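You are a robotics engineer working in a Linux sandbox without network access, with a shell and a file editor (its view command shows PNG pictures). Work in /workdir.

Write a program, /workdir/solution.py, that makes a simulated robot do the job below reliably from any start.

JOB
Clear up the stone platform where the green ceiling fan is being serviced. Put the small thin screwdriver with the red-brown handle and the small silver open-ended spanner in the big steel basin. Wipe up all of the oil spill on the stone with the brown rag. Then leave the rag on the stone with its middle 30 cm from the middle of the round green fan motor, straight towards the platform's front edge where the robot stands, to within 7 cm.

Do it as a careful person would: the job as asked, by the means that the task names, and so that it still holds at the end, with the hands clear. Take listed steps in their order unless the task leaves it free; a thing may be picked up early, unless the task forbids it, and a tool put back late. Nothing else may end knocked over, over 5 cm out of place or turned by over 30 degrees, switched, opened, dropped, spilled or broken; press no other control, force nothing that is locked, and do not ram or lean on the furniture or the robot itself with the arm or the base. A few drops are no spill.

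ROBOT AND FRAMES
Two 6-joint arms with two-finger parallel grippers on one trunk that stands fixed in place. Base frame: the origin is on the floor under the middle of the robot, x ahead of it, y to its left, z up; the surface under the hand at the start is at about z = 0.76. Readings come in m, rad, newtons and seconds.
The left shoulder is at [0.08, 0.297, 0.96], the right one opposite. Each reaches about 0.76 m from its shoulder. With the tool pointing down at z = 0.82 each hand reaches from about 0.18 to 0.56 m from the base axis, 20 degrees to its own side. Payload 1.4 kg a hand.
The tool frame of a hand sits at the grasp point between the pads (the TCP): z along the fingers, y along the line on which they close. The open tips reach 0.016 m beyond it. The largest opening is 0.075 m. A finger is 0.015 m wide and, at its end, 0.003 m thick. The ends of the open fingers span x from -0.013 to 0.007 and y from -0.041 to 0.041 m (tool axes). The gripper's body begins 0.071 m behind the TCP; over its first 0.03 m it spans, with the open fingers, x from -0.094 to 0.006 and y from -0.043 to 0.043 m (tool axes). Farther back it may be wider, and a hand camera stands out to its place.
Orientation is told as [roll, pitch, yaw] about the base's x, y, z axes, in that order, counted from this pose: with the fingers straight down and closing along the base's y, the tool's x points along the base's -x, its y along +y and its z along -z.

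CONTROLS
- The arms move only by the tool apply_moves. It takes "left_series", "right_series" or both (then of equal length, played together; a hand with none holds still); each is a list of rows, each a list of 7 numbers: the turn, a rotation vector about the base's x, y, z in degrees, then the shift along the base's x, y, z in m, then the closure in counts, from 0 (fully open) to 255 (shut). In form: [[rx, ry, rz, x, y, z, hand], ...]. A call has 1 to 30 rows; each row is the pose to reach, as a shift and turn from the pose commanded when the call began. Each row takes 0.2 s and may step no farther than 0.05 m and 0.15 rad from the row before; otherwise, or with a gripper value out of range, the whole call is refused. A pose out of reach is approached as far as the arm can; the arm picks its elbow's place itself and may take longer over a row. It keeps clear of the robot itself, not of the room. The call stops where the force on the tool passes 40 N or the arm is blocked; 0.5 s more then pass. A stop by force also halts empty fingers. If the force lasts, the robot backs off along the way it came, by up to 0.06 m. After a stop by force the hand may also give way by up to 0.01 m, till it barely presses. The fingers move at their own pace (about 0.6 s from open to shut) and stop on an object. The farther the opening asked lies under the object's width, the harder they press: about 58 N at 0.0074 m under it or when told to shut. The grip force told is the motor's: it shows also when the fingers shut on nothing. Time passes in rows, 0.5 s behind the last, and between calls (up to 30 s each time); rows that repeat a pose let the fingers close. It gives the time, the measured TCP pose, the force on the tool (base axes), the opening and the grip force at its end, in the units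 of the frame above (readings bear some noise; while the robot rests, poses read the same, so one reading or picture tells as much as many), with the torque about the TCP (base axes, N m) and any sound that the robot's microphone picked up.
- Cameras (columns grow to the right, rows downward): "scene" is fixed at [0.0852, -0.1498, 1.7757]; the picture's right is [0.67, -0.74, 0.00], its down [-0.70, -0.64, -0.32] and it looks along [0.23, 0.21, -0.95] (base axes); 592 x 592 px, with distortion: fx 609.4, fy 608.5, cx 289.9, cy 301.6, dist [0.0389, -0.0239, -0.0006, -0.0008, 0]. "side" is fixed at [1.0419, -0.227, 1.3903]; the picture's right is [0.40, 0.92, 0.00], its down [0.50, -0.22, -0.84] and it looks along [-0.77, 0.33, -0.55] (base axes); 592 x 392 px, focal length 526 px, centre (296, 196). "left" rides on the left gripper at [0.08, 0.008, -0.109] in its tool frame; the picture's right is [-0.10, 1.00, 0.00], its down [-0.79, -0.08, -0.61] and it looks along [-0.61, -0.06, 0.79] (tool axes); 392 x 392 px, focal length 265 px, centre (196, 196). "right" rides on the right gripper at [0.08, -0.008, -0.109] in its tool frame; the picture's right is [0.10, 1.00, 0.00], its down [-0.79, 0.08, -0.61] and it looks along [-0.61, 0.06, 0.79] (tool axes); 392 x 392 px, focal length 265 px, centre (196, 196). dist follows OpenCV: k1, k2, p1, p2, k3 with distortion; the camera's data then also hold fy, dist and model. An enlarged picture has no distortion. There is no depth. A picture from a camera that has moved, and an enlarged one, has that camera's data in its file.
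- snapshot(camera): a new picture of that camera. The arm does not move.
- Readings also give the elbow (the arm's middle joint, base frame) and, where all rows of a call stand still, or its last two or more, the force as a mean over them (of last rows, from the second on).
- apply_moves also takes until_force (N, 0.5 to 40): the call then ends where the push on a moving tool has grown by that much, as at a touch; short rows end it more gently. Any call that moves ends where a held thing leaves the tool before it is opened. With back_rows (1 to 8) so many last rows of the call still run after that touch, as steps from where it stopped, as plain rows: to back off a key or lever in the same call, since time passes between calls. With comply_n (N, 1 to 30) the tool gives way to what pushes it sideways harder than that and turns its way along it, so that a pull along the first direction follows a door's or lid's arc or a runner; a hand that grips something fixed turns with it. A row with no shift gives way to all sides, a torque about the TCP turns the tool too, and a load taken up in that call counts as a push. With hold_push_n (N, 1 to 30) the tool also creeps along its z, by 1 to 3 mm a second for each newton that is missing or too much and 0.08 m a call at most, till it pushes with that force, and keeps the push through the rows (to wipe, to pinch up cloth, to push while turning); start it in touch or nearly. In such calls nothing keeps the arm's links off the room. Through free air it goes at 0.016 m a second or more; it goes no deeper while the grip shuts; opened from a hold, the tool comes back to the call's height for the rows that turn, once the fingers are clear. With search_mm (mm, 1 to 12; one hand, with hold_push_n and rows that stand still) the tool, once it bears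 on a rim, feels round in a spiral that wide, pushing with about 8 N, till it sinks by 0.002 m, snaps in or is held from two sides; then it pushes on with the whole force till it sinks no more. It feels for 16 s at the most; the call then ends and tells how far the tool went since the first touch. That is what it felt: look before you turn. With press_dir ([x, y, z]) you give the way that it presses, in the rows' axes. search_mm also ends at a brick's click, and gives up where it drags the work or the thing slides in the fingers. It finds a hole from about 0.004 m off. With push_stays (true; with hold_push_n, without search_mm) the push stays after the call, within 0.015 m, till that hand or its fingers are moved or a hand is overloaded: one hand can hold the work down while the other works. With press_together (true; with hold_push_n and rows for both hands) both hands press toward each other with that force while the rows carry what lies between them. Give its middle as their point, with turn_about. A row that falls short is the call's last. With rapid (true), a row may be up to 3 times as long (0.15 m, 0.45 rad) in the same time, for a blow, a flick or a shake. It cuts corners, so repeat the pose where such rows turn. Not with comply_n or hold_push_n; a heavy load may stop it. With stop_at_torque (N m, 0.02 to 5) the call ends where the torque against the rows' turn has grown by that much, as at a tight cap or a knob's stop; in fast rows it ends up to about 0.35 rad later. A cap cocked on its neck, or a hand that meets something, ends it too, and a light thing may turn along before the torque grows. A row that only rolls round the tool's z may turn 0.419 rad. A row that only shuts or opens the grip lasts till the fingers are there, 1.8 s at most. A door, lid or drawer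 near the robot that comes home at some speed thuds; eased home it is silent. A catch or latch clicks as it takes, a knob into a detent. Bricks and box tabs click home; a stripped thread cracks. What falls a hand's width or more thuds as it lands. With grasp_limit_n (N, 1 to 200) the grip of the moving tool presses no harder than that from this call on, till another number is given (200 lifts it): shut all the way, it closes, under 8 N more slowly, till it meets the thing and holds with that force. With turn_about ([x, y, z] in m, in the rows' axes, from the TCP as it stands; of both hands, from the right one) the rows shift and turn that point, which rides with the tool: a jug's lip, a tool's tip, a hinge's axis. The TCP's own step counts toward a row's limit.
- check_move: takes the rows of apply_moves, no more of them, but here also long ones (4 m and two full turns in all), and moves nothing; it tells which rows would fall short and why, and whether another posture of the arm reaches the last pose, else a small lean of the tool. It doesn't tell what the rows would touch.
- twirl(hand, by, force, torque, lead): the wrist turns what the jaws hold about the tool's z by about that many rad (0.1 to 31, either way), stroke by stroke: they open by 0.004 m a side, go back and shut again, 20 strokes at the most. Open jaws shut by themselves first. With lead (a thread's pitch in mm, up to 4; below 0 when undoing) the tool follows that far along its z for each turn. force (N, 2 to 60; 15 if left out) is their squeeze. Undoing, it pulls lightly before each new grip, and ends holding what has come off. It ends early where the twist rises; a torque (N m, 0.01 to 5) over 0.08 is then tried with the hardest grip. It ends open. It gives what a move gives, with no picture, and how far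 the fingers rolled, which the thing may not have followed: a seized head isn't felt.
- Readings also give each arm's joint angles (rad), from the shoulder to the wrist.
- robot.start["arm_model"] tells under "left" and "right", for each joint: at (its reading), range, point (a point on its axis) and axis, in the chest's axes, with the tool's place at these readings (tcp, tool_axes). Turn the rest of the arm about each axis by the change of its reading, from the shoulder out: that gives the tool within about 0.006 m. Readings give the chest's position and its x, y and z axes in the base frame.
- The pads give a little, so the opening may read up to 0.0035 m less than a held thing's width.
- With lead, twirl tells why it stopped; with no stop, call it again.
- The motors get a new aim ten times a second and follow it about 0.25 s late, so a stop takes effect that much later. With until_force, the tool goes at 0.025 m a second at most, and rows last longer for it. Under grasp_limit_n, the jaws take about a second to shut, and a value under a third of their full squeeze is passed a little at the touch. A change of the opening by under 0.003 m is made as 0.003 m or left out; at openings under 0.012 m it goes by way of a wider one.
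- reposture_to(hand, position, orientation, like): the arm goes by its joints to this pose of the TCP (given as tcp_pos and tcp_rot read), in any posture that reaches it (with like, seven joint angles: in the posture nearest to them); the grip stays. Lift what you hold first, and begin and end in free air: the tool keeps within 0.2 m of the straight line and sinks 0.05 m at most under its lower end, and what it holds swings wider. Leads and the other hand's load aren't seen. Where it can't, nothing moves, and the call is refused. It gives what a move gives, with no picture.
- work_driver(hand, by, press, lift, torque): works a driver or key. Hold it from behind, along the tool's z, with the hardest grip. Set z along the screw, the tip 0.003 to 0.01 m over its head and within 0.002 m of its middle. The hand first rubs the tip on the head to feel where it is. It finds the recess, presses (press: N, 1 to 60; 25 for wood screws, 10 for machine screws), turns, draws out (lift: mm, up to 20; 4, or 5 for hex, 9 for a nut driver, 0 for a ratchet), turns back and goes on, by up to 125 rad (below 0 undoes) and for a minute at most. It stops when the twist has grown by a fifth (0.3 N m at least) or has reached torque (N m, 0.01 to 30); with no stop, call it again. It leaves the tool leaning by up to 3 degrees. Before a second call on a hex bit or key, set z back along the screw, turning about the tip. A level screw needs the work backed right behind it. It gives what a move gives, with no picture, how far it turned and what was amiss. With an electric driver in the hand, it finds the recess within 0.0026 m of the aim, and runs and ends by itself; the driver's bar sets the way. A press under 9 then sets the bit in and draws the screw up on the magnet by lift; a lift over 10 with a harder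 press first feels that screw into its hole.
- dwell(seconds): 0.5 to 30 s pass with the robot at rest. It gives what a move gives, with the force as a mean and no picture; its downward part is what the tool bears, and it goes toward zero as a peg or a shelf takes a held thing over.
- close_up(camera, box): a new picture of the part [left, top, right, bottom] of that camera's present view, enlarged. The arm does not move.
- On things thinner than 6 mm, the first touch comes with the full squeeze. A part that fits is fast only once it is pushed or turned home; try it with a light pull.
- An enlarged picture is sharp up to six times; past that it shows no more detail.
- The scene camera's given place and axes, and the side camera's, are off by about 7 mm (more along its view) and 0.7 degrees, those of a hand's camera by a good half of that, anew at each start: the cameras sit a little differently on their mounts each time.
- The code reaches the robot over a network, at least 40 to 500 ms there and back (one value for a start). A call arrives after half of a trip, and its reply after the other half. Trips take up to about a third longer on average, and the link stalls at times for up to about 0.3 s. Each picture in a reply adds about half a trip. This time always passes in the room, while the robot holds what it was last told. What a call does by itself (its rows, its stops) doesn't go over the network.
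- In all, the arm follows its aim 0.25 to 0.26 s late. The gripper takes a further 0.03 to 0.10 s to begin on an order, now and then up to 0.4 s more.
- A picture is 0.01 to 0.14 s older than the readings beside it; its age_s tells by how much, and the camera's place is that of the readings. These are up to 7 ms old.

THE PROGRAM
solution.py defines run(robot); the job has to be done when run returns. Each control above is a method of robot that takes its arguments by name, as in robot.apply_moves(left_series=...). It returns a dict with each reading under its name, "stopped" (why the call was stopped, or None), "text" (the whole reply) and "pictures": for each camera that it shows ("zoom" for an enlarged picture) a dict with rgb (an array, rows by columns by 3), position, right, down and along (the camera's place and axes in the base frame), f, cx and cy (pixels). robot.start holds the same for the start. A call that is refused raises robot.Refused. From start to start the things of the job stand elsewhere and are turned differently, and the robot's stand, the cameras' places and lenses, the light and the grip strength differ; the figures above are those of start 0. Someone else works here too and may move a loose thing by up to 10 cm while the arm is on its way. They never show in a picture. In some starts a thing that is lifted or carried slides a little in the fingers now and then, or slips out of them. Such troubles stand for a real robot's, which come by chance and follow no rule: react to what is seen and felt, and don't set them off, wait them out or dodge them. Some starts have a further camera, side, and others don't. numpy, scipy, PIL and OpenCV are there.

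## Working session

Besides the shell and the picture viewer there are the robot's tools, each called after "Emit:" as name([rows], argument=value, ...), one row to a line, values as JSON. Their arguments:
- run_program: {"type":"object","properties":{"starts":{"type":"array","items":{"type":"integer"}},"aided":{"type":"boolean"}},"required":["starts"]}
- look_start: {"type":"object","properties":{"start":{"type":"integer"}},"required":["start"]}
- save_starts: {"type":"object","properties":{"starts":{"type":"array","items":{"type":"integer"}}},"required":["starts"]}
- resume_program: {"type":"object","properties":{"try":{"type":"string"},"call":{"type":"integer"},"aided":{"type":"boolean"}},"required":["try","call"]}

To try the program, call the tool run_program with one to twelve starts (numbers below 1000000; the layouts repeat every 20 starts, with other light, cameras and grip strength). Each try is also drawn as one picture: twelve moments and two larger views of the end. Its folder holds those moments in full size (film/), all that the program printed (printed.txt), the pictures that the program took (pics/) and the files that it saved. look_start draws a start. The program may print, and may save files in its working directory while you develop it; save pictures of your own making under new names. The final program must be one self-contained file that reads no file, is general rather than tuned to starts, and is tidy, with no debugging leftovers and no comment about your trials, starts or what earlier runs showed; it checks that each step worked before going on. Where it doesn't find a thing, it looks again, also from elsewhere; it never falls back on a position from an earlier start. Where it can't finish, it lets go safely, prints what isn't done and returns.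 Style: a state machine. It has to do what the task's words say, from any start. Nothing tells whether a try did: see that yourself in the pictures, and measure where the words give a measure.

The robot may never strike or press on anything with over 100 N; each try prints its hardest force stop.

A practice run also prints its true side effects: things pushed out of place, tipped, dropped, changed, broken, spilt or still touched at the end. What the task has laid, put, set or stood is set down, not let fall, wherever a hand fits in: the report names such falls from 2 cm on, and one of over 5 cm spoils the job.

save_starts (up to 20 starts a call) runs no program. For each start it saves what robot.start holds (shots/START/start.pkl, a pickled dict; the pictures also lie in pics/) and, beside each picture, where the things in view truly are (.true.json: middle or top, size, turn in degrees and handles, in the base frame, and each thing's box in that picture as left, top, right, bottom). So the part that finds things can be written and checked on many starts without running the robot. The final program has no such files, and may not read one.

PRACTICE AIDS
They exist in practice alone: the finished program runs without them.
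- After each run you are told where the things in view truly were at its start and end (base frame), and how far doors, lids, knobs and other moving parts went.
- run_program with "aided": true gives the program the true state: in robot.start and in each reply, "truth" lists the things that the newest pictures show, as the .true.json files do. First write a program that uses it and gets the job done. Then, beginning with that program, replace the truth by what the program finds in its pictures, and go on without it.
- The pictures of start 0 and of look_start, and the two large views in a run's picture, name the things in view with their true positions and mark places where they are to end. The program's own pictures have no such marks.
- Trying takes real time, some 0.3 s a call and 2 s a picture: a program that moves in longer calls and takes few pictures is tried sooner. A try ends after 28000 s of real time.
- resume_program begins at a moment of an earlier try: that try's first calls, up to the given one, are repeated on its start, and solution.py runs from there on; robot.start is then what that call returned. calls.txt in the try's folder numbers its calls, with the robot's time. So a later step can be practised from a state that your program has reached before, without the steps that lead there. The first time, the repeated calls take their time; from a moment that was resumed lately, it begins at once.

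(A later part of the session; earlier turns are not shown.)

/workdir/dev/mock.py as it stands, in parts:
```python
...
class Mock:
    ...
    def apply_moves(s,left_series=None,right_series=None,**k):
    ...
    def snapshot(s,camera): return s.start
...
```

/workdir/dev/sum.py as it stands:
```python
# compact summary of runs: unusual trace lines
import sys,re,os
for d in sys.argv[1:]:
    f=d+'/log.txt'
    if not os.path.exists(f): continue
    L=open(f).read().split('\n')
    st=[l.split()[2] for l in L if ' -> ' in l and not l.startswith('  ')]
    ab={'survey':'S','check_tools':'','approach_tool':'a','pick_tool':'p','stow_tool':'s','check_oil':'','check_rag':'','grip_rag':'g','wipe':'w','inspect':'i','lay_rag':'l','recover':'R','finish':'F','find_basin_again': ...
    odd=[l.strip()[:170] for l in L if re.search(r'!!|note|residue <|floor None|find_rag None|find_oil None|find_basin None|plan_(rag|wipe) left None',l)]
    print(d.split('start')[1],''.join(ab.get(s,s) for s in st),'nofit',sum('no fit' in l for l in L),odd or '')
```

Emit:
run_program(starts=[119,118,111,122,139])

```text
start 119: the program ran to its end; ended at 226 s after 128 calls; force stops 0; side effects: none; picture: runs/014_start119/film.png
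truly, at the start (base frame, m): small spanner middle [0.439, 0.149, 0.762], turned 166.0 degrees; steel basin middle [0.29, -0.08, 0.797], turned -90.0 degrees; small screwdriver middle [0.216, 0.143, 0.765], turned -128.0 degrees; brown rag middle [0.617, 0.1, 0.774], its own corners [[0.55, 0.193, 0.761], [0.546, 0.043, 0.761], [0.664, 0.049, 0.761], [0.697, 0.115, 0.761]], 45% lying open; platform middle top [0.5, 0.3, 0.76], turned -90.0 degrees; pry bar middle [0.458, -0.237, 0.767], turned -162.0 degrees; red pliers handle middle [0.568, -0.203, 0.773], turned to -0.0 degrees (shut 0.0, open 32.0); red pliers middle [0.56, -0.18, 0.77], turned -179.0 degrees; blue pliers handle middle [0.586, -0.14, 0.766], turned to 0.0 degrees (shut 0.0, open 32.0); blue pliers middle [0.571, -0.128, 0.766], turned -159.0 degrees; wire connector middle [0.685, -0.155, 0.772], turned -90.0 degrees; old bearing middle [0.681, -0.125, 0.769], turned -90.0 degrees; hex nut middle [0.704, -0.167, 0.767], turned -65.0 degrees; centre punch middle [0.71, -0.135, 0.802], turned 104.0 degrees; plastic jar middle [0.715, -0.133, 0.85], turned -90.0 degrees; green screwdriver middle [0.724, -0.131, 0.814], turned 103.0 degrees
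truly, at the end (base frame, m): small spanner middle [0.279, -0.079, 0.772], turned 90.0 degrees; steel basin middle [0.29, -0.08, 0.797], turned -90.0 degrees; small screwdriver middle [0.316, -0.102, 0.769], turned 29.0 degrees; brown rag middle [0.488, 0.206, 0.772], its own corners [[0.385, 0.262, 0.763], [0.412, 0.149, 0.761], [0.528, 0.137, 0.761], [0.538, 0.254, 0.766]], 43% lying open; platform middle top [0.5, 0.3, 0.76], turned -90.0 degrees; steel parts dish middle [0.27, -0.67, 0.781], turned -90.0 degrees; grease tin middle [0.31, -0.83, 0.776], turned -90.0 degrees; pry bar middle [0.458, -0.237, 0.767], turned -162.0 degrees; dusting brush middle [0.19, -0.89, 0.768], turned 82.0 degrees
truly, parts that move: red pliers handle turns from 0 (shut) to 32 (open) degrees: -0 at the start, -0 to -0 on the way, -0 at the end; blue pliers handle turns from 0 (shut) to 32 (open) degrees: 0 at the start, 0 to 0 on the way, 0 at the end; green motor shaft turns from 0 (shut) to 360 (open) degrees: -0 at the start, -0 to -0 on the way, -0 at the end
The job is done.

start 118: the program ran to its end; ended at 210 s after 137 calls; force stops 0; side effects: none; picture: runs/014_start118/film.png
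truly, at the start (base frame, m): small spanner middle [0.57, -0.054, 0.762], turned 61.0 degrees; steel basin middle [0.39, -0.13, 0.797], turned -90.0 degrees; small screwdriver middle [0.309, 0.083, 0.765], turned 147.0 degrees; brown rag middle [0.717, 0.05, 0.774], its own corners [[0.65, 0.143, 0.761], [0.646, -0.007, 0.761], [0.764, -0.001, 0.761], [0.797, 0.065, 0.761]], 45% lying open; platform middle top [0.6, 0.25, 0.76], turned -90.0 degrees; pry bar middle [0.558, -0.287, 0.767], turned -162.0 degrees
truly, at the end (base frame, m): small spanner middle [0.407, -0.118, 0.773], turned -54.0 degrees; steel basin middle [0.39, -0.13, 0.797], turned -90.0 degrees; small screwdriver middle [0.411, -0.136, 0.769], turned -13.0 degrees; brown rag middle [0.589, 0.153, 0.774], its own corners [[0.522, 0.19, 0.761], [0.496, 0.146, 0.765], [0.557, 0.197, 0.764], [0.631, 0.179, 0.761]], 29% lying open; platform middle top [0.6, 0.25, 0.76], turned -90.0 degrees; steel parts dish middle [0.37, -0.72, 0.781], turned -90.0 degrees; parts case latch middle [0.457, 0.866, 0.81], turned to -0.0 degrees (shut 0.0, open 90.0); pry bar middle [0.558, -0.287, 0.767], turned -162.0 degrees
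truly, parts that move: second middle drawer unit drawer slides from 0 (shut) to 455 (open) mm: 0 at the start, 0 to 0 on the way, 0 at the end; blue pliers handle turns from 0 (shut) to 32 (open) degrees: 0 at the start, 0 to 0 on the way, 0 at the end; third middle drawer unit drawer slides from 0 (shut) to 455 (open) mm: 0 at the start, 0 to 0 on the way, 0 at the end; red pliers handle turns from 0 (shut) to 32 (open) degrees: -0 at the start, -0 to -0 on the way, -0 at the end; green motor shaft turns from 0 (shut) to 360 (open) degrees: -0 at the start, -0 to -0 on the way, -0 at the end; parts case latch turns from 0 (shut) to 90 (open) degrees: -0 at the start, -0 to -0 on the way, -0 at the end; parts case lid turns from 0 (shut) to 115 (open) degrees: -0 at the start, -0 to -0 on the way, -0 at the end
The job is done.

start 111: the program ran to its end; ended at 206 s after 133 calls; force stops 0; side effects: none; picture: runs/014_start111/film.png
truly, at the start (base frame, m): small spanner middle [0.524, 0.073, 0.762], turned 153.0 degrees; steel basin middle [0.39, -0.18, 0.797], turned -90.0 degrees; small screwdriver middle [0.403, 0.018, 0.765], turned -142.0 degrees; brown rag middle [0.717, 0.0, 0.774], its own corners [[0.65, 0.093, 0.761], [0.646, -0.057, 0.761], [0.764, -0.051, 0.761], [0.797, 0.015, 0.761]], 45% lying open; platform middle top [0.6, 0.2, 0.76], turned -90.0 degrees
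truly, at the end (base frame, m): small spanner middle [0.37, -0.178, 0.774], turned 87.0 degrees; steel basin middle [0.389, -0.178, 0.797], turned -90.0 degrees; small screwdriver middle [0.364, -0.169, 0.769], turned -155.0 degrees; brown rag middle [0.582, 0.11, 0.774], its own corners [[0.558, 0.189, 0.776], [0.494, 0.117, 0.768], [0.623, 0.157, 0.761], [0.572, 0.142, 0.762]], 25% lying open; platform middle top [0.6, 0.2, 0.76], turned -90.0 degrees; steel parts dish middle [0.37, -0.77, 0.781], turned -90.0 degrees; pry bar middle [0.558, -0.337, 0.767], turned -162.0 degrees
truly, parts that move: blue pliers handle turns from 0 (shut) to 32 (open) degrees: 0 at the start, 0 to 0 on the way, 0 at the end; second middle drawer unit drawer slides from 0 (shut) to 455 (open) mm: 0 at the start, 0 to 0 on the way, 0 at the end; red pliers handle turns from 0 (shut) to 32 (open) degrees: -0 at the start, -0 to -0 on the way, -0 at the end; third middle drawer unit drawer slides from 0 (shut) to 455 (open) mm: 0 at the start, 0 to 0 on the way, 0 at the end; green motor shaft turns from 0 (shut) to 360 (open) degrees: -0 at the start, -0 to -0 on the way, -0 at the end
The job is done.

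start 122: the program ran to its end; ended at 612 s after 411 calls; force stops 0; side effects: basin was pushed out of place; picture: runs/014_start122/film.png
truly, at the start (base frame, m): small spanner middle [0.483, -0.034, 0.762], turned 117.0 degrees; steel basin middle [0.29, -0.18, 0.797], turned -90.0 degrees; small screwdriver middle [0.232, 0.089, 0.765], turned -162.0 degrees; brown rag middle [0.617, 0.0, 0.774], its own corners [[0.55, 0.093, 0.761], [0.546, -0.058, 0.761], [0.664, -0.052, 0.761], [0.697, 0.015, 0.761]], 45% lying open; platform middle top [0.5, 0.2, 0.76], turned -90.0 degrees; pry bar middle [0.458, -0.338, 0.767], turned -162.0 degrees; blue pliers middle [0.571, -0.228, 0.766], turned -159.0 degrees; red pliers middle [0.56, -0.28, 0.77], turned -179.0 degrees; blue pliers handle middle [0.586, -0.24, 0.766], turned to 0.0 degrees (shut 0.0, open 32.0); red pliers handle middle [0.568, -0.303, 0.773], turned to -0.0 degrees (shut 0.0, open 32.0)
truly, at the end (base frame, m): small spanner middle [0.317, -0.339, 0.767], turned 75.0 degrees; steel basin middle [0.31, -0.33, 0.798], turned -94.0 degrees; small screwdriver middle [0.167, 0.155, 0.765], turned 161.0 degrees; brown rag middle [0.494, 0.095, 0.771], its own corners [[0.395, 0.18, 0.775], [0.409, 0.037, 0.761], [0.569, 0.041, 0.769], [0.52, 0.156, 0.761]], 45% lying open; platform middle top [0.5, 0.2, 0.76], turned -90.0 degrees; steel parts dish middle [0.27, -0.77, 0.781], turned -90.0 degrees; pry bar middle [0.466, -0.356, 0.767], turned -155.0 degrees; red pliers handle middle [0.57, -0.307, 0.773], turned to -0.0 degrees (shut 0.0, open 32.0)
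truly, parts that move: blue pliers handle turns from 0 (shut) to 32 (open) degrees: 0 at the start, 0 to 0 on the way, 0 at the end; red pliers handle turns from 0 (shut) to 32 (open) degrees: -0 at the start, -0 to -0 on the way, -0 at the end; green motor shaft turns from 0 (shut) to 360 (open) degrees: -0 at the start, -0 to -0 on the way, -0 at the end
pick_tool was interrupted: stopped in row 5 (left hand): the held thing left the tool; the commanded pose is now the measured one
pick_tool was interrupted: stopped in row 1 (right hand): the held thing left the tool; the commanded pose is now the measured one
Not done: the screwdriver is not in the basin.

start 139: the program ran to its end; ended at 206 s after 131 calls; force stops 0; side effects: none; picture: runs/014_start139/film.png
truly, at the start (base frame, m): small spanner middle [0.439, 0.149, 0.762], turned 166.0 degrees; steel basin middle [0.29, -0.08, 0.797], turned -90.0 degrees; small screwdriver middle [0.216, 0.143, 0.765], turned -128.0 degrees; brown rag middle [0.617, 0.1, 0.774], its own corners [[0.55, 0.193, 0.761], [0.546, 0.043, 0.761], [0.664, 0.049, 0.761], [0.697, 0.115, 0.761]], 45% lying open; platform middle top [0.5, 0.3, 0.76], turned -90.0 degrees; pry bar middle [0.458, -0.237, 0.767], turned -162.0 degrees; red pliers handle middle [0.568, -0.203, 0.773], turned to -0.0 degrees (shut 0.0, open 32.0); red pliers middle [0.56, -0.18, 0.77], turned -179.0 degrees; blue pliers handle middle [0.586, -0.14, 0.766], turned to 0.0 degrees (shut 0.0, open 32.0); blue pliers middle [0.571, -0.128, 0.766], turned -159.0 degrees; old bearing middle [0.681, -0.125, 0.769], turned -90.0 degrees; hex nut middle [0.704, -0.167, 0.767], turned -65.0 degrees; centre punch middle [0.71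, -0.135, 0.802], turned 104.0 degrees; plastic jar middle [0.715, -0.133, 0.85], turned -90.0 degrees; green screwdriver middle [0.724, -0.131, 0.814], turned 103.0 degrees; empty sack middle [0.695, -0.486, 0.775], its own corners [[0.521, -0.368, 0.763], [0.533, -0.616, 0.76], [0.852, -0.645, 0.761], [0.883, -0.388, 0.772]], 72% lying open
truly, at the end (base frame, m): small spanner middle [0.277, -0.078, 0.766], turned 90.0 degrees; steel basin middle [0.29, -0.08, 0.797], turned -90.0 degrees; small screwdriver middle [0.321, -0.078, 0.769], turned 56.0 degrees; brown rag middle [0.474, 0.193, 0.775], its own corners [[0.384, 0.269, 0.762], [0.405, 0.161, 0.761], [0.432, 0.2, 0.764], [0.519, 0.197, 0.761]], 30% lying open; platform middle top [0.5, 0.3, 0.76], turned -90.0 degrees; steel parts dish middle [0.27, -0.67, 0.781], turned -90.0 degrees; grease tin middle [0.31, -0.83, 0.776], turned -90.0 degrees; pry bar middle [0.458, -0.237, 0.767], turned -162.0 degrees; dusting brush middle [0.19, -0.89, 0.768], turned 82.0 degrees
truly, parts that move: red pliers handle turns from 0 (shut) to 32 (open) degrees: -0 at the start, -0 to -0 on the way, -0 at the end; blue pliers handle turns from 0 (shut) to 32 (open) degrees: 0 at the start, 0 to 0 on the way, 0 at the end; green motor shaft turns from 0 (shut) to 360 (open) degrees: -0 at the start, -0 to -0 on the way, -0 at the end
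The job is done.
```

```bash
cd /workdir && python3 dev/sum.py runs/014_start* | cut -c1-150; grep -v "look \|plan_stow" runs/014_start122/log.txt | cut -c1-150 | head -170
```

```text
111 SapsSapsSgwilSF nofit 2 
118 SapsSapsSgwilSF nofit 1 
119 SapsSapsSgwilSF nofit 1 
122 SaRSapsRSaRSapsRSaRSapsRSapsRSapsRSapsBsRSaSapsSgwilSF nofit 8 ["!! play Interrupted('stopped in row 5 (left hand): the held thing left the tool; 
139 SapsSapsSgwilSF nofit 2 
    find_basin [0.288, -0.17]
6.0 cpu2 survey -> check_tools
    find_screwdriver Tool([0.247, 0.11],19)
6.0 cpu2 check_tools -> approach_tool
    plan_pick left St(c30 [0.264, 0.116] h19 t-16 l0 a0.018)
    plan_pick right St(c124 [0.264, 0.116] h19 t-4 l10 a0.018)
    find_screwdriver Tool([0.246, 0.109],19)
    plan_pick left St(c32 [0.264, 0.115] h19 t-16 l0 a0.018)
15.1 cpu3 approach_tool -> pick_tool
    find_screwdriver Tool([0.247, 0.109],19)
      press left tips [0.265, 0.115, 0.764] F [0.0, 0.9, 6.4] w 0.0359
      grip left tips [0.264, 0.116, 0.764] F [-1.5, 2.4, 5.8] w 0.0203
      press left tips [0.264, 0.116, 0.764] F [-2.4, 2.7, 6.6] w 0.0203
      grip left tips [0.264, 0.116, 0.764] F [-1.5, 1.5, 6.5] w 0.0088
  !! play Interrupted('stopped in row 5 (left hand): the held thing left the tool; the commanded pose is now the measured one')
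  !! pick_tool Interrupted('stopped in row 5 (left hand): the held thing left the tool; the commanded pose is now the measured one')
      grip left tips [0.261, 0.119, 0.864] F [0.8, 0.6, -0.2] w 0.0359
31.4 cpu4 recover -> survey
    find_basin [0.288, -0.17]
34.4 cpu5 survey -> check_tools
    find_screwdriver Tool([0.219, 0.111],13)
34.4 cpu5 check_tools -> approach_tool
    plan_pick left St(c84 [0.219, 0.111] h13 t-24 l0 a0.000)
    plan_pick right St(c122 [0.201, 0.107] h13 t-12 l5 a-0.018)
    find_screwdriver Tool([0.219, 0.111],13)
    plan_pick right St(c106 [0.211, 0.109] h3 t-12 l0 a-0.009)
45.7 cpu6 approach_tool -> pick_tool
    find_screwdriver Tool([0.219, 0.111],13)
      press right tips [0.209, 0.107, 0.768] F [3.0, 3.0, 6.9] w 0.0359
      grip right tips [0.21, 0.11, 0.769] F [1.7, 2.6, 3.7] w 0.02
      press right tips [0.21, 0.11, 0.768] F [2.4, 3.3, 5.5] w 0.02
      grip right tips [0.21, 0.109, 0.768] F [1.8, 1.5, 5.5] w 0.0086
62.5 cpu7 pick_tool -> stow_tool
    find_basin_floor [0.286, -0.172]
      no fit
    find_basin_floor [0.286, -0.174]
      press right tips [0.266, -0.175, 0.803] F [-2.1, -0.7, 6.0] w 0.0086
      press right tips [0.265, -0.174, 0.8] F [-0.3, -2.3, 10.2] w 0.0086
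76.9 cpu7 stow_tool -> recover
      press right tips [0.211, 0.109, 0.784] F [5.2, 3.5, 5.9] w 0.0086
      grip right tips [0.207, 0.108, 0.777] F [0.3, -1.5, 2.3] w 0.0356
91.1 cpu7 recover -> survey
    find_basin [0.288, -0.17]
96.3 cpu8 survey -> check_tools
    find_screwdriver Tool([0.228, 0.089],1)
96.3 cpu8 check_tools -> approach_tool
    plan_pick left St(c78 [0.246, 0.089] h1 t-20 l0 a0.018)
    plan_pick right St(c102 [0.246, 0.089] h-29 t-24 l0 a0.018)
    find_screwdriver Tool([0.228, 0.089],1)
    plan_pick right St(c99 [0.246, 0.089] h-29 t-24 l0 a0.018)
106.9 cpu10 approach_tool -> pick_tool
    find_screwdriver Tool([0.229, 0.089],1)
      press right tips [0.246, 0.089, 0.77] F [-1.4, -3.9, 5.5] w 0.0354
      grip right tips [0.247, 0.092, 0.77] F [-1.9, -3.2, 5.3] w 0.0203
      press right tips [0.247, 0.092, 0.77] F [-1.9, -3.3, 5.5] w 0.0205
      grip right tips [0.247, 0.092, 0.77] F [-2.0, -3.7, 6.8] w 0.0083
  !! play Interrupted('stopped in row 1 (right hand): the held thing left the tool; the commanded pose is now the measured one')
  !! pick_tool Interrupted('stopped in row 1 (right hand): the held thing left the tool; the commanded pose is now the measured one')
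      grip right tips [0.243, 0.093, 0.886] F [-0.4, 0.2, 0.5] w 0.0359
121.0 cpu10 recover -> survey
    find_basin [0.288, -0.17]
125.8 cpu11 survey -> check_tools
    find_screwdriver Tool([0.201, 0.133],120)
125.8 cpu12 check_tools -> approach_tool
    plan_pick left St(c100 [0.21, 0.117] h310 t-20 l0 a0.018)
    plan_pick right St(c119 [0.21, 0.117] h310 t-24 l0 a0.018)
    find_screwdriver Tool([0.201, 0.132],120)
    plan_pick right St(c119 [0.21, 0.116] h310 t-24 l0 a0.018)
136.4 cpu13 approach_tool -> pick_tool
    find_screwdriver Tool([0.201, 0.132],120)
      press right tips [0.213, 0.121, 0.772] F [-0.1, -2.0, 5.2] w 0.0359
      grip right tips [0.21, 0.119, 0.771] F [-0.7, -2.9, 7.2] w 0.0203
      press right tips [0.21, 0.118, 0.771] F [-1.0, -3.1, 7.4] w 0.02
      grip right tips [0.21, 0.119, 0.771] F [-2.2, -4.1, 6.6] w 0.0086
150.8 cpu13 pick_tool -> stow_tool
    find_basin_floor [0.286, -0.168]
      no fit
    find_basin_floor [0.284, -0.164]
      press right tips [0.285, -0.146, 0.822] F [-0.2, 0.2, 5.9] w 0.0086
      press right tips [0.287, -0.141, 0.81] F [-0.6, 1.4, 7.6] w 0.0086
170.8 cpu14 stow_tool -> recover
      press right tips [0.211, 0.119, 0.771] F [0.1, -2.3, 4.1] w 0.0086
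      grip right tips [0.205, 0.113, 0.771] F [0.1, -3.2, 7.2] w 0.0354
186.2 cpu14 recover -> survey
    find_basin [0.288, -0.17]
191.3 cpu15 survey -> check_tools
    find_screwdriver Tool([0.203, 0.14],129)
191.3 cpu15 check_tools -> approach_tool
    plan_pick left St(c74 [0.214, 0.126] h309 t-20 l0 a0.018)
    plan_pick right St(c123 [0.214, 0.126] h129 t44 l10 a-0.018)
    find_screwdriver None
203.2 cpu16 approach_tool -> recover
203.2 cpu16 recover -> survey
    find_basin [0.288, -0.17]
211.2 cpu18 survey -> check_tools
    find_screwdriver Tool([0.203, 0.14],130)
211.2 cpu18 check_tools -> approach_tool
    plan_pick left St(c74 [0.214, 0.126] h310 t-20 l0 a0.018)
    plan_pick right St(c126 [0.214, 0.126] h310 t-24 l0 a0.018)
    find_screwdriver Tool([0.203, 0.139],130)
    plan_pick left St(c74 [0.214, 0.125] h310 t-20 l0 a0.018)
220.7 cpu19 approach_tool -> pick_tool
    find_screwdriver Tool([0.203, 0.139],130)
      press left tips [0.215, 0.126, 0.765] F [-1.2, 0.4, 7.3] w 0.0359
      grip left tips [0.215, 0.126, 0.765] F [0.6, -1.4, 5.1] w 0.0203
      press left tips [0.215, 0.126, 0.765] F [-0.1, -0.3, 6.6] w 0.0203
      grip left tips [0.215, 0.126, 0.765] F [-0.4, 0.1, 6.2] w 0.0086
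233.4 cpu20 pick_tool -> stow_tool
    find_basin_floor [0.284, -0.172]
      no fit
    find_basin_floor [0.282, -0.172]
      press left tips [0.281, -0.203, 0.816] F [1.0, -2.3, 5.3] w 0.0086
      press left tips [0.281, -0.208, 0.808] F [-1.8, 1.9, 7.2] w 0.0086
252.2 cpu20 stow_tool -> recover
      press left tips [0.217, 0.125, 0.767] F [-1.0, 0.7, 3.8] w 0.0086
      grip left tips [0.217, 0.126, 0.768] F [-0.5, 0.4, 0.4] w 0.0356
267.5 cpu20 recover -> survey
    find_basin [0.288, -0.17]
271.1 cpu21 survey -> check_tools
    find_screwdriver Tool([0.203, 0.143],130)
271.1 cpu22 check_tools -> approach_tool
    plan_pick left St(c102 [0.214, 0.13] h310 t-20 l0 a0.018)
    plan_pick right St(c126 [0.214, 0.13] h310 t-24 l0 a0.018)
    find_screwdriver Tool([0.203, 0.143],130)
    plan_pick left St(c104 [0.214, 0.129] h310 t-20 l0 a0.018)
280.4 cpu23 approach_tool -> pick_tool
    find_screwdriver Tool([0.203, 0.143],130)
      press left tips [0.213, 0.129, 0.765] F [-2.0, 1.0, 5.7] w 0.0354
      grip left tips [0.214, 0.13, 0.765] F [-0.7, 0.3, 5.9] w 0.0208
      press left tips [0.214, 0.13, 0.765] F [-0.4, -0.3, 5.7] w 0.0208
      grip left tips [0.214, 0.129, 0.765] F [-0.4, -0.1, 6.4] w 0.0086
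293.3 cpu23 pick_tool -> stow_tool
    find_basin_floor [0.282, -0.172]
      no fit
    find_basin_floor [0.28, -0.172]
      press left tips [0.278, -0.204, 0.815] F [0.8, -0.7, 4.5] w 0.0086
      press left tips [0.278, -0.21, 0.806] F [-0.5, 1.7, 8.2] w 0.0086
311.9 cpu23 stow_tool -> recover
      press left tips [0.215, 0.13, 0.765] F [0.1, -1.0, 4.2] w 0.0086
      grip left tips [0.215, 0.13, 0.765] F [0.3, 0.2, 0.1] w 0.0356
326.3 cpu23 recover -> survey
    find_basin [0.288, -0.17]
329.9 cpu25 survey -> check_tools
    find_screwdriver Tool([0.203, 0.148],130)
329.9 cpu25 check_tools -> approach_tool
    plan_pick left St(c120 [0.203, 0.148] h340 t-20 l0 a0.000)
    plan_pick right St(c126 [0.214, 0.134] h310 t-24 l0 a0.018)
    find_screwdriver Tool([0.203, 0.147],130)
    plan_pick left St(c120 [0.203, 0.147] h340 t-20 l0 a0.000)
338.7 cpu26 approach_tool -> pick_tool
    find_screwdriver Tool([0.203, 0.147],130)
      press left tips [0.202, 0.146, 0.765] F [0.1, 1.5, 6.2] w 0.0356
      grip left tips [0.202, 0.147, 0.765] F [0.6, 1.4, 6.6] w 0.0205
      press left tips [0.202, 0.146, 0.765] F [0.0, 1.1, 7.5] w 0.0205
      grip left tips [0.202, 0.147, 0.765] F [1.5, -0.8, 5.6] w 0.0088
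357.2 cpu26 pick_tool -> stow_tool
    find_basin_floor [0.284, -0.17]
    find_basin_floor [0.286, -0.172]
      press left tips [0.292, -0.193, 0.814] F [0.9, -0.6, 5.9] w 0.0086
      press left tips [0.295, -0.195, 0.812] F [-0.8, -0.4, 8.1] w 0.0086
378.4 cpu27 stow_tool -> recover
      press left tips [0.192, 0.151, 0.776] F [-2.0, 2.1, 6.1] w 0.0086
      grip left tips [0.204, 0.142, 0.767] F [-2.8, 2.7, 1.6] w 0.0356
395.2 cpu27 recover -> survey
    find_basin [0.288, -0.17]
398.4 cpu28 survey -> check_tools
    find_screwdriver Tool([0.19, 0.16],159)
398.4 cpu28 check_tools -> approach_tool
    plan_pick left St(c98 [0.207, 0.154] h339 t-20 l0 a0.018)
    plan_pick right St(c127 [0.207, 0.154] h339 t-24 l0 a0.018)
```

View /workdir/runs/014_start122/film.png

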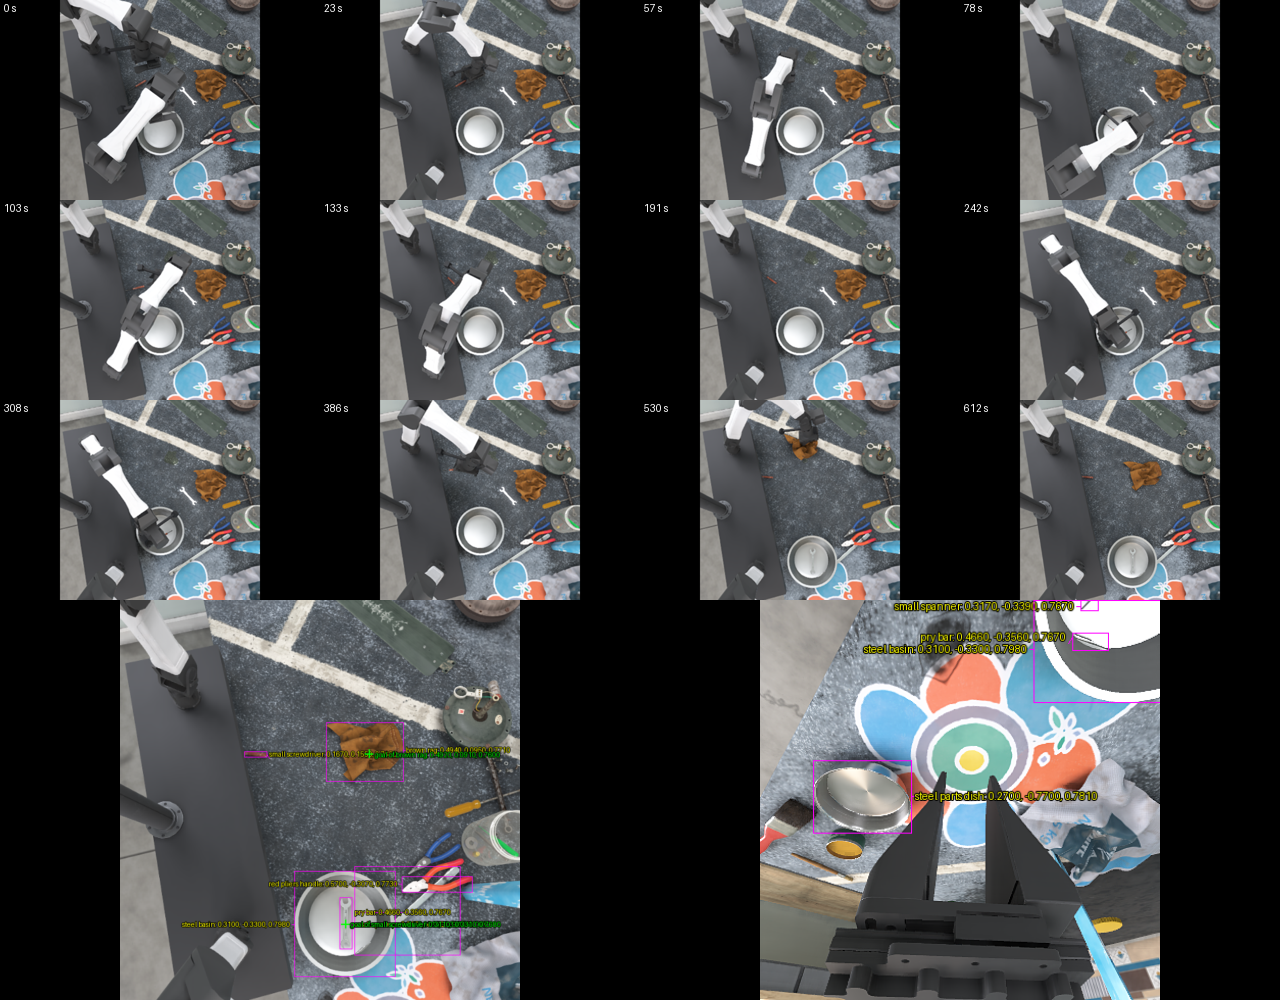

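```bash
cd /workdir && awk '/^398.4/{p=1} p' runs/014_start122/log.txt | cut -c1-150 | head -48; ls runs/014_start122/pics | sed -n '1,400p' | awk -F_ '$1>255 && $1<315' | grep png | tr '\n' ' '; sed -n '270,305p' runs/014_start122/calls.txt | cut -c1-160
```

```text
398.4 cpu28 survey -> check_tools
    find_screwdriver Tool([0.19, 0.16],159)
398.4 cpu28 check_tools -> approach_tool
    plan_pick left St(c98 [0.207, 0.154] h339 t-20 l0 a0.018)
    plan_stow left St(c116 [0.282, -0.196] h-150 t12 l16 a0.018)
    plan_pick right St(c127 [0.207, 0.154] h339 t-24 l0 a0.018)
    plan_stow right St(c93 [0.288, -0.152] h90 t12 l0 a0.018)
      look left shift [-5. 11.  2.] twist [-0.9 -1.6 -0. ]
      look left shift [-5. 11.  1.] twist [-1.  -1.6  0.1]
    find_screwdriver Tool([0.189, 0.159],160)
    plan_pick left St(c99 [0.206, 0.153] h340 t-20 l0 a0.018)
    plan_stow left St(c122 [0.282, -0.196] h-150 t12 l16 a0.018)
407.2 cpu30 approach_tool -> pick_tool
      look left shift [-5. 12.  1.] twist [-1.1 -1.6  0.1]
    find_screwdriver Tool([0.189, 0.159],160)
      press left tips [0.204, 0.153, 0.765] F [-1.3, 1.0, 5.6] w 0.0356
      grip left tips [0.204, 0.153, 0.765] F [-0.8, 1.5, 7.0] w 0.02
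      press left tips [0.204, 0.153, 0.765] F [-0.7, 1.7, 7.1] w 0.02
      grip left tips [0.205, 0.153, 0.765] F [0.4, 0.9, 6.7] w 0.0086
421.0 cpu30 pick_tool -> stow_tool
    plan_stow left St(c123 [0.276, -0.194] h-165 t12 l16 a0.018)
      no fit
      look left shift [-5. 12.  1.] twist [-1.1 -1.6  0.1]
    find_basin_floor None
428.5 cpu30 stow_tool -> find_basin_again
    find_basin [0.308, -0.32]
434.6 cpu30 find_basin_again -> stow_tool
    plan_stow left None
434.6 cpu31 stow_tool -> recover
      press left tips [0.198, 0.156, 0.784] F [-0.6, -0.1, 5.0] w 0.0086
      grip left tips [0.218, 0.145, 0.77] F [-2.2, -0.5, 0.5] w 0.0356
448.2 cpu31 recover -> survey
    find_basin [0.308, -0.32]
451.2 cpu32 survey -> check_tools
    find_screwdriver Tool([0.183, 0.163],161)
451.2 cpu32 check_tools -> approach_tool
    plan_pick left St(c131 [0.2, 0.157] h341 t-16 l0 a0.018)
    plan_stow left None
    plan_pick right St(c135 [0.2, 0.157] h341 t-20 l0 a0.018)
    plan_stow right St(c81 [0.308, -0.338] h-90 t12 l0 a0.018)
451.2 cpu33 approach_tool -> survey
    find_basin [0.308, -0.32]
451.2 cpu34 survey -> check_tools
    find_spanner Tool([0.481, -0.021],116)
451.2 cpu34 check_tools -> approach_tool
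    plan_pick left St(c68 [0.481, -0.021] h276 t24 l0 a0.000)
    plan_stow left None
    plan_pick right St(c43 [0.481, -0.021] h296 t0 l0 a0.000)
264_zoom.png 265_zoom.png 266_zoom.png 267_zoom.png 270_left.png 273_left.png 276_left.png 290_left.png 295_left.png 312_zoom.png 313_zoom.png 314_zoom.png 270 395.2 s apply_moves
271 398.4 s apply_moves
272 398.5 s close_up
273 398.6 s close_up
274 398.7 s close_up
275 398.9 s close_up
276 403.6 s apply_moves
277 404.7 s dwell
278 404.8 s snapshot
279 406.1 s apply_moves
280 407.2 s dwell
281 407.3 s snapshot
282 409.0 s apply_moves
283 410.1 s dwell
284 410.2 s snapshot
285 411.1 s apply_moves
286 413.7 s apply_moves
287 415.0 s apply_moves
288 416.4 s apply_moves
289 417.6 s apply_moves
290 419.2 s apply_moves
291 420.2 s apply_moves
292 421.0 s apply_moves
293 426.0 s apply_moves
294 427.4 s apply_moves
295 428.5 s dwell
296 428.6 s snapshot
297 434.6 s apply_moves
298 434.7 s close_up
299 434.9 s close_up
300 435.0 s close_up
301 435.1 s close_up
302 438.8 s apply_moves
303 439.8 s apply_moves
304 441.2 s apply_moves
305 442.0 s apply_moves
```

```bash
cd /workdir && cat dev/mont.py; ls runs/014_start122/ runs/014_start122/film; python3 - <<'E'
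import cv2,numpy as np,glob
d='runs/014_start122/pics/'
fs=sorted(glob.glob(d+'*.png'))
sel=[f for f in fs if 236<=int(f.split('/')[-1][:3])<=295 and 'zoom' not in f]
print([f[-12:] for f in sel])
ims=[cv2.imread(f) for f in sel[-8:]]
for im,f in zip(ims,sel[-8:]): cv2.putText(im,f[-12:],(3,16),0,.6,(0,255,255),2)
while len(ims)%4: ims.append(np.zeros_like(ims[0]))
cv2.imwrite('dev/v.png',np.vstack([np.hstack(ims[i:i+4]) for i in range(0,len(ims),4)]))
E
```

```text
import sys,glob,cv2,numpy as np,os
# usage: mont.py out size cols files...
out,size,cols=sys.argv[1],int(sys.argv[2]),int(sys.argv[3]); fs=sys.argv[4:]
ims=[]
for f in fs:
    a=cv2.imread(f); k=size/max(a.shape[:2]); a=cv2.resize(a,None,fx=k,fy=k,interpolation=cv2.INTER_AREA if k<1 else cv2.INTER_CUBIC)
    c=np.zeros((size,size,3),np.uint8); c[:min(size,a.shape[0]),:min(size,a.shape[1])]=a[:size,:size]
    lab=os.path.basename(f)[:-4]
    if 'runs/' in f: lab=f.split('runs/')[1].split('/')[0].split('start')[-1]+':'+lab
    cv2.putText(c,lab,(3,14),0,0.45,(0,255,255),1); ims.append(c)
while len(ims)%cols: ims.append(np.zeros((size,size,3),np.uint8))
cv2.imwrite(out,np.vstack([np.hstack(ims[i:i+cols]) for i in range(0,len(ims),cols)]))
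runs/014_start122/:
calls.txt
film
film.png
log.txt
pics
printed.txt
rub.txt
solution.py

runs/014_start122/film:
00_0s.png
01_23s.png
02_57s.png
03_78s.png
04_103s.png
05_133s.png
06_191s.png
07_242s.png
08_308s.png
09_386s.png
10_530s.png
11_612s.png
['245_left.png', '249_left.png', '270_left.png', '273_left.png', '276_left.png', '290_left.png', '295_left.png']
```

View /workdir/dev/v.png

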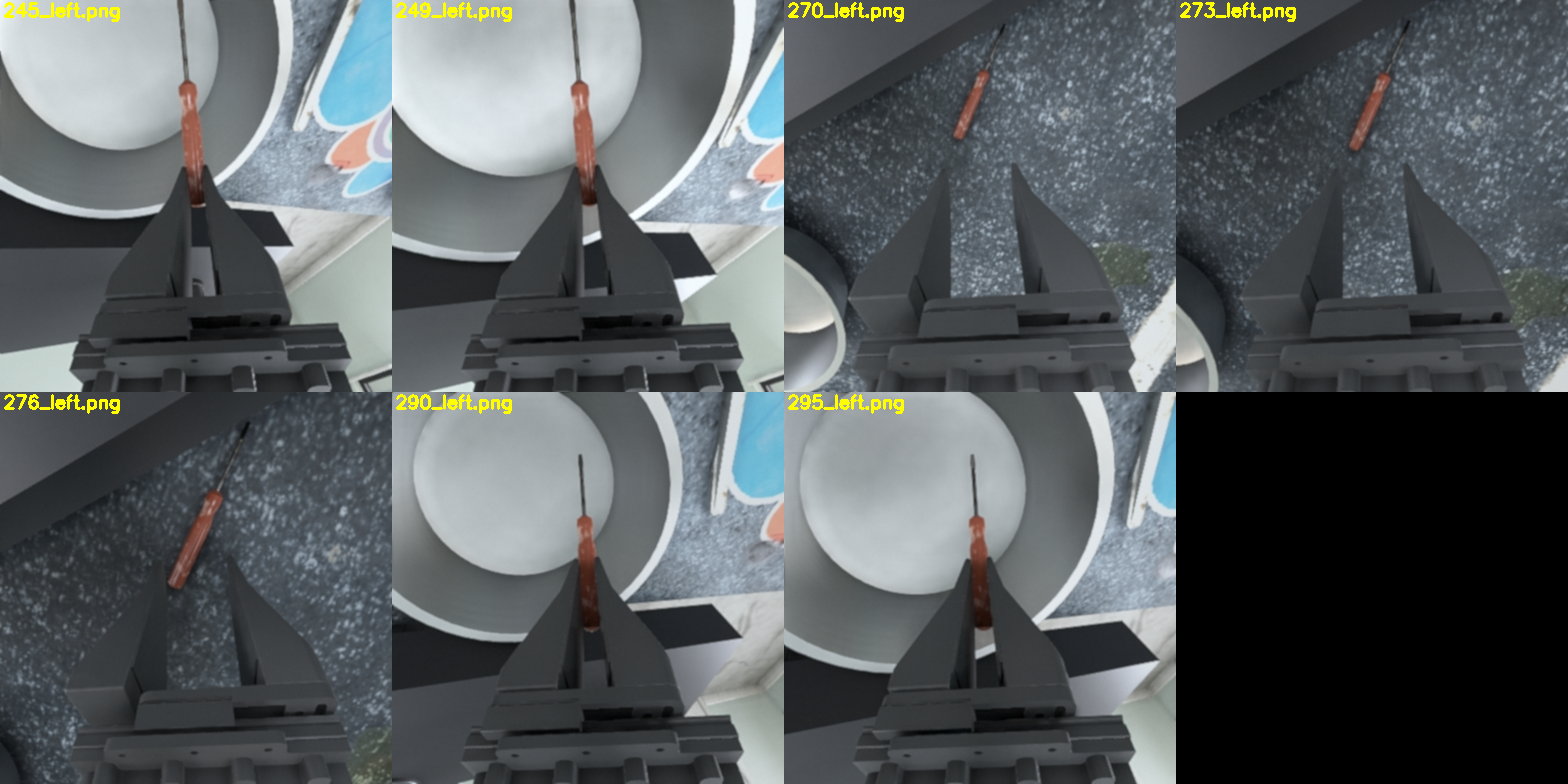

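```bash
cd /workdir && ls runs/014_start122/pics/*.png | awk -F/ '{print $4}' | awk -F_ '$1>295 && $1<370' | tr '\n' ' '; python3 dev/mont.py dev/v.png 392 4 $(ls runs/014_start122/pics/*.png | awk -F/ '{split($4,a,"_"); if (a[1]>315 && a[1]<350) print}' | head -8)
```

```text
312_zoom.png 313_zoom.png 314_zoom.png 315_zoom.png 318_left.png 322_left.png 325_left.png 338_left.png 340_zoom.png 341_zoom.png 342_zoom.png 343_zoom.png 354_zoom.png 355_zoom.png 356_zoom.png 357_zoom.png 358_zoom.png 359_zoom.png 360_zoom.png 361_zoom.png 364_right.png 367_right.png 
```

View /workdir/dev/v.png

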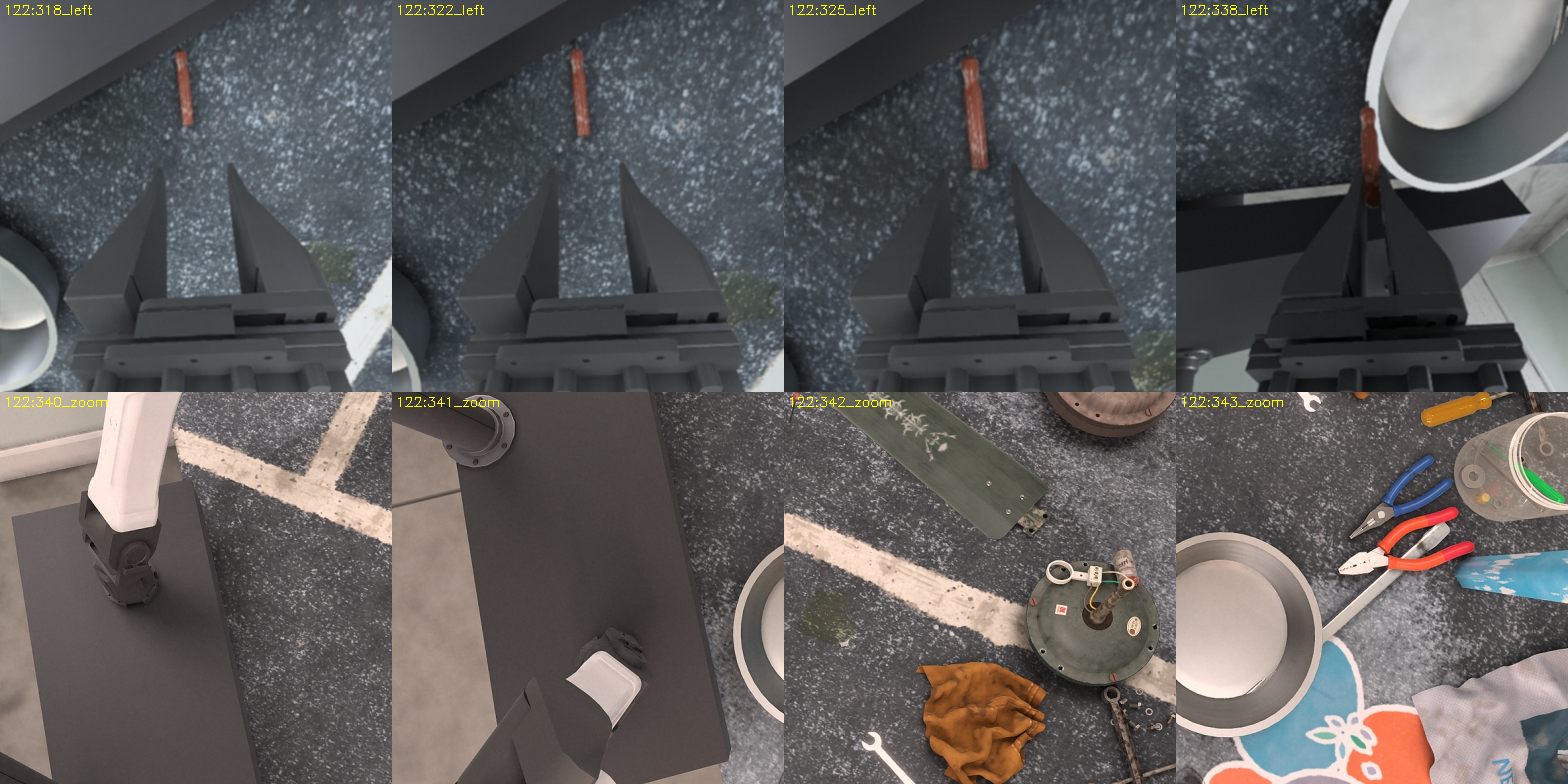

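```bash
cd /workdir && awk '$2>60 && $2<80 || $2>160 && $2<172 || $2>240 && $2<254' runs/014_start122/calls.txt | tr '\n' ';'; grep -h "plan_stow\|plan_pick\|press\|stow_tool" runs/014_start139/log.txt | sed -n '5,12p' | cut -c1-120; cat dev/e_test.py
cat > solution.py <<'E'
import numpy as np
def run(robot):
    s='right' if robot.start['right_grip_width']<0.02 else 'left'
    def show(r,n): print(n,r[s+'_tcp_pos'],r[s+'_wrist_force'],r[s+'_grip_width'],r[s+'_grip_force'],r['stopped'])
    show(robot.start,'start'); robot.snapshot(camera=s)
    for i in range(3):
        r=robot.apply_moves(**{s+'_series':[[0,0,0,0,0,0,255]]*12},hold_push_n=4,press_dir=[0,0,-1],grasp_limit_n=5); show(r,'press'); robot.snapshot(camera=s)
    r=robot.apply_moves(**{s+'_series':[[0,0,0,0,0,0,173]]*2},grasp_limit_n=200); show(r,'open'); robot.snapshot(camera=s)
    r=robot.apply_moves(**{s+'_series':[[0,0,0,0,0,0.025*k,173] for k in (1,2,3,4)]}); show(r,'up'); robot.snapshot(camera=s)
E
```

```text
48 60.2 s apply_moves;49 61.4 s apply_moves;50 62.5 s apply_moves;51 65.2 s apply_moves;52 66.3 s dwell;53 66.4 s snapshot;54 67.6 s apply_moves;55 68.7 s dwell;56 68.8 s snapshot;57 70.1 s apply_moves;58 73.3 s apply_moves;59 76.9 s apply_moves;60 78.3 s apply_moves;61 79.1 s apply_moves;121 160.1 s snapshot;122 161.0 s apply_moves;123 167.2 s apply_moves;124 170.8 s apply_moves;171 240.1 s apply_moves;172 240.9 s apply_moves;173 242.0 s dwell;174 242.1 s snapshot;175 243.0 s apply_moves;176 248.6 s apply_moves;177 252.2 s apply_moves;178 253.7 s apply_moves;    plan_pick left St(c53 [0.216, 0.157] h52 t-24 l0 a0.009)
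    plan_stow left St(c90 [0.287, -0.108] h-120 t8 l8 a0.009)
      press left tips [0.216, 0.158, 0.748] F [0.1, 2.9, 6.9] w 0.0359
      press left tips [0.216, 0.158, 0.748] F [-0.3, 3.6, 7.3] w 0.0203
27.6 cpu3 pick_tool -> stow_tool
    plan_stow left St(c89 [0.287, -0.108] h-120 t8 l8 a0.009)
      press left tips [0.287, -0.107, 0.794] F [-0.7, -1.2, 5.0] w 0.009
      press left tips [0.288, -0.113, 0.778] F [-2.2, -0.3, 6.7] w 0.009


def _harness():
    """Development only: forces a skewed grip and logs the rubbing."""
    init = Stances.__init__
    def forced(self, place, lines, along=(0.0,), aside=(0.0,), leans=(0.0,), skews=(0.0,)):
        init(self, place, lines, along, aside, leans, (-30, 30) if len(skews) > 1 else skews)
    Stances.__init__ = forced
    log = open("rub.txt", "w")
    play = Arm.play
    def patched(self, poses, **options):
        if not options or len(poses) < 40: return play(self, poses, **options)
        p0, a0 = self.reading(); t0 = self.tips(); prev = p0
        for i in range(0, len(poses), 6):
            part = poses[i:i + 6]; here = self.reading()
            play(self, [(here[0] + p - prev, here[1]) for p, a in part], **options); prev = part[-1][0]
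            print(*(t0 + prev - p0)[:2], *self.tips(), *np.degrees(turn_between(a0, self.reading()[1])), *self.readings[self.side + "_wrist_force"], file=log, flush=True)
    Arm.play = patched
_harness()
```

Emit:
resume_program(try="runs/014_start122", call=176)

```text
start 122: the program ran to its end; ended at 261 s after 11 calls; force stops 0; side effects: none; picture: runs/015_start122/film.png
truly, at the start (base frame, m): small spanner middle [0.483, -0.034, 0.762], turned 117.0 degrees; steel basin middle [0.29, -0.18, 0.797], turned -90.0 degrees; small screwdriver middle [0.232, 0.089, 0.765], turned -162.0 degrees; brown rag middle [0.617, 0.0, 0.774], its own corners [[0.55, 0.093, 0.761], [0.546, -0.058, 0.761], [0.664, -0.052, 0.761], [0.697, 0.015, 0.761]], 45% lying open; platform middle top [0.5, 0.2, 0.76], turned -90.0 degrees; pry bar middle [0.458, -0.338, 0.767], turned -162.0 degrees; blue pliers middle [0.571, -0.228, 0.766], turned -159.0 degrees; red pliers middle [0.56, -0.28, 0.77], turned -179.0 degrees; blue pliers handle middle [0.586, -0.24, 0.766], turned to 0.0 degrees (shut 0.0, open 32.0); red pliers handle middle [0.568, -0.303, 0.773], turned to -0.0 degrees (shut 0.0, open 32.0)
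truly, at the end (base frame, m): small spanner middle [0.483, -0.034, 0.762], turned 117.0 degrees; steel basin middle [0.29, -0.179, 0.797], turned -90.0 degrees; small screwdriver middle [0.314, -0.196, 0.769], turned 28.0 degrees; brown rag middle [0.617, 0.0, 0.774], its own corners [[0.55, 0.093, 0.761], [0.546, -0.058, 0.761], [0.664, -0.052, 0.761], [0.697, 0.015, 0.761]], 45% lying open; platform middle top [0.5, 0.2, 0.76], turned -90.0 degrees; pry bar middle [0.458, -0.338, 0.767], turned -162.0 degrees; red pliers middle [0.56, -0.28, 0.77], turned -179.0 degrees; blue pliers middle [0.571, -0.228, 0.766], turned -159.0 degrees; red pliers handle middle [0.568, -0.303, 0.773], turned to -0.0 degrees (shut 0.0, open 32.0); blue pliers handle middle [0.586, -0.24, 0.766], turned to 0.0 degrees (shut 0.0, open 32.0); steel parts dish middle [0.27, -0.77, 0.781], turned -90.0 degrees; old bearing middle [0.681, -0.225, 0.769], turned -90.0 degrees; wire connector middle [0.685, -0.255, 0.772], turned -90.0 degrees; yellow screwdriver middle [0.761, -0.129, 0.77], turned 4.0 degrees; centre punch middle [0.71, -0.235, 0.802], turned 104.0 degrees; plastic jar middle [0.715, -0.233, 0.85], turned -90.0 degrees
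truly, parts that move: blue pliers handle turns from 0 (shut) to 32 (open) degrees: 0 at the start, 0 to 0 on the way, 0 at the end; red pliers handle turns from 0 (shut) to 32 (open) degrees: -0 at the start, -0 to -0 on the way, -0 at the end
start [0.2864, -0.2034, 0.83] [1.0, -2.0, 4.5] 0.0086 57.6 None
press [0.2858, -0.2082, 0.802] [-1.1, -0.6, 2.7] 0.0094 6.3 None
press [0.2862, -0.2094, 0.7841] [0.2, -1.4, 4.8] 0.0094 6.9 None
press [0.2862, -0.2096, 0.7839] [0.2, -0.2, 7.1] 0.0094 6.2 None
open [0.2891, -0.2152, 0.7864] [0.3, -0.4, 6.4] 0.0242 0.0 None
up [0.2818, -0.1991, 0.8516] [2.6, -5.9, -2.1] 0.0244 0.0 None
```

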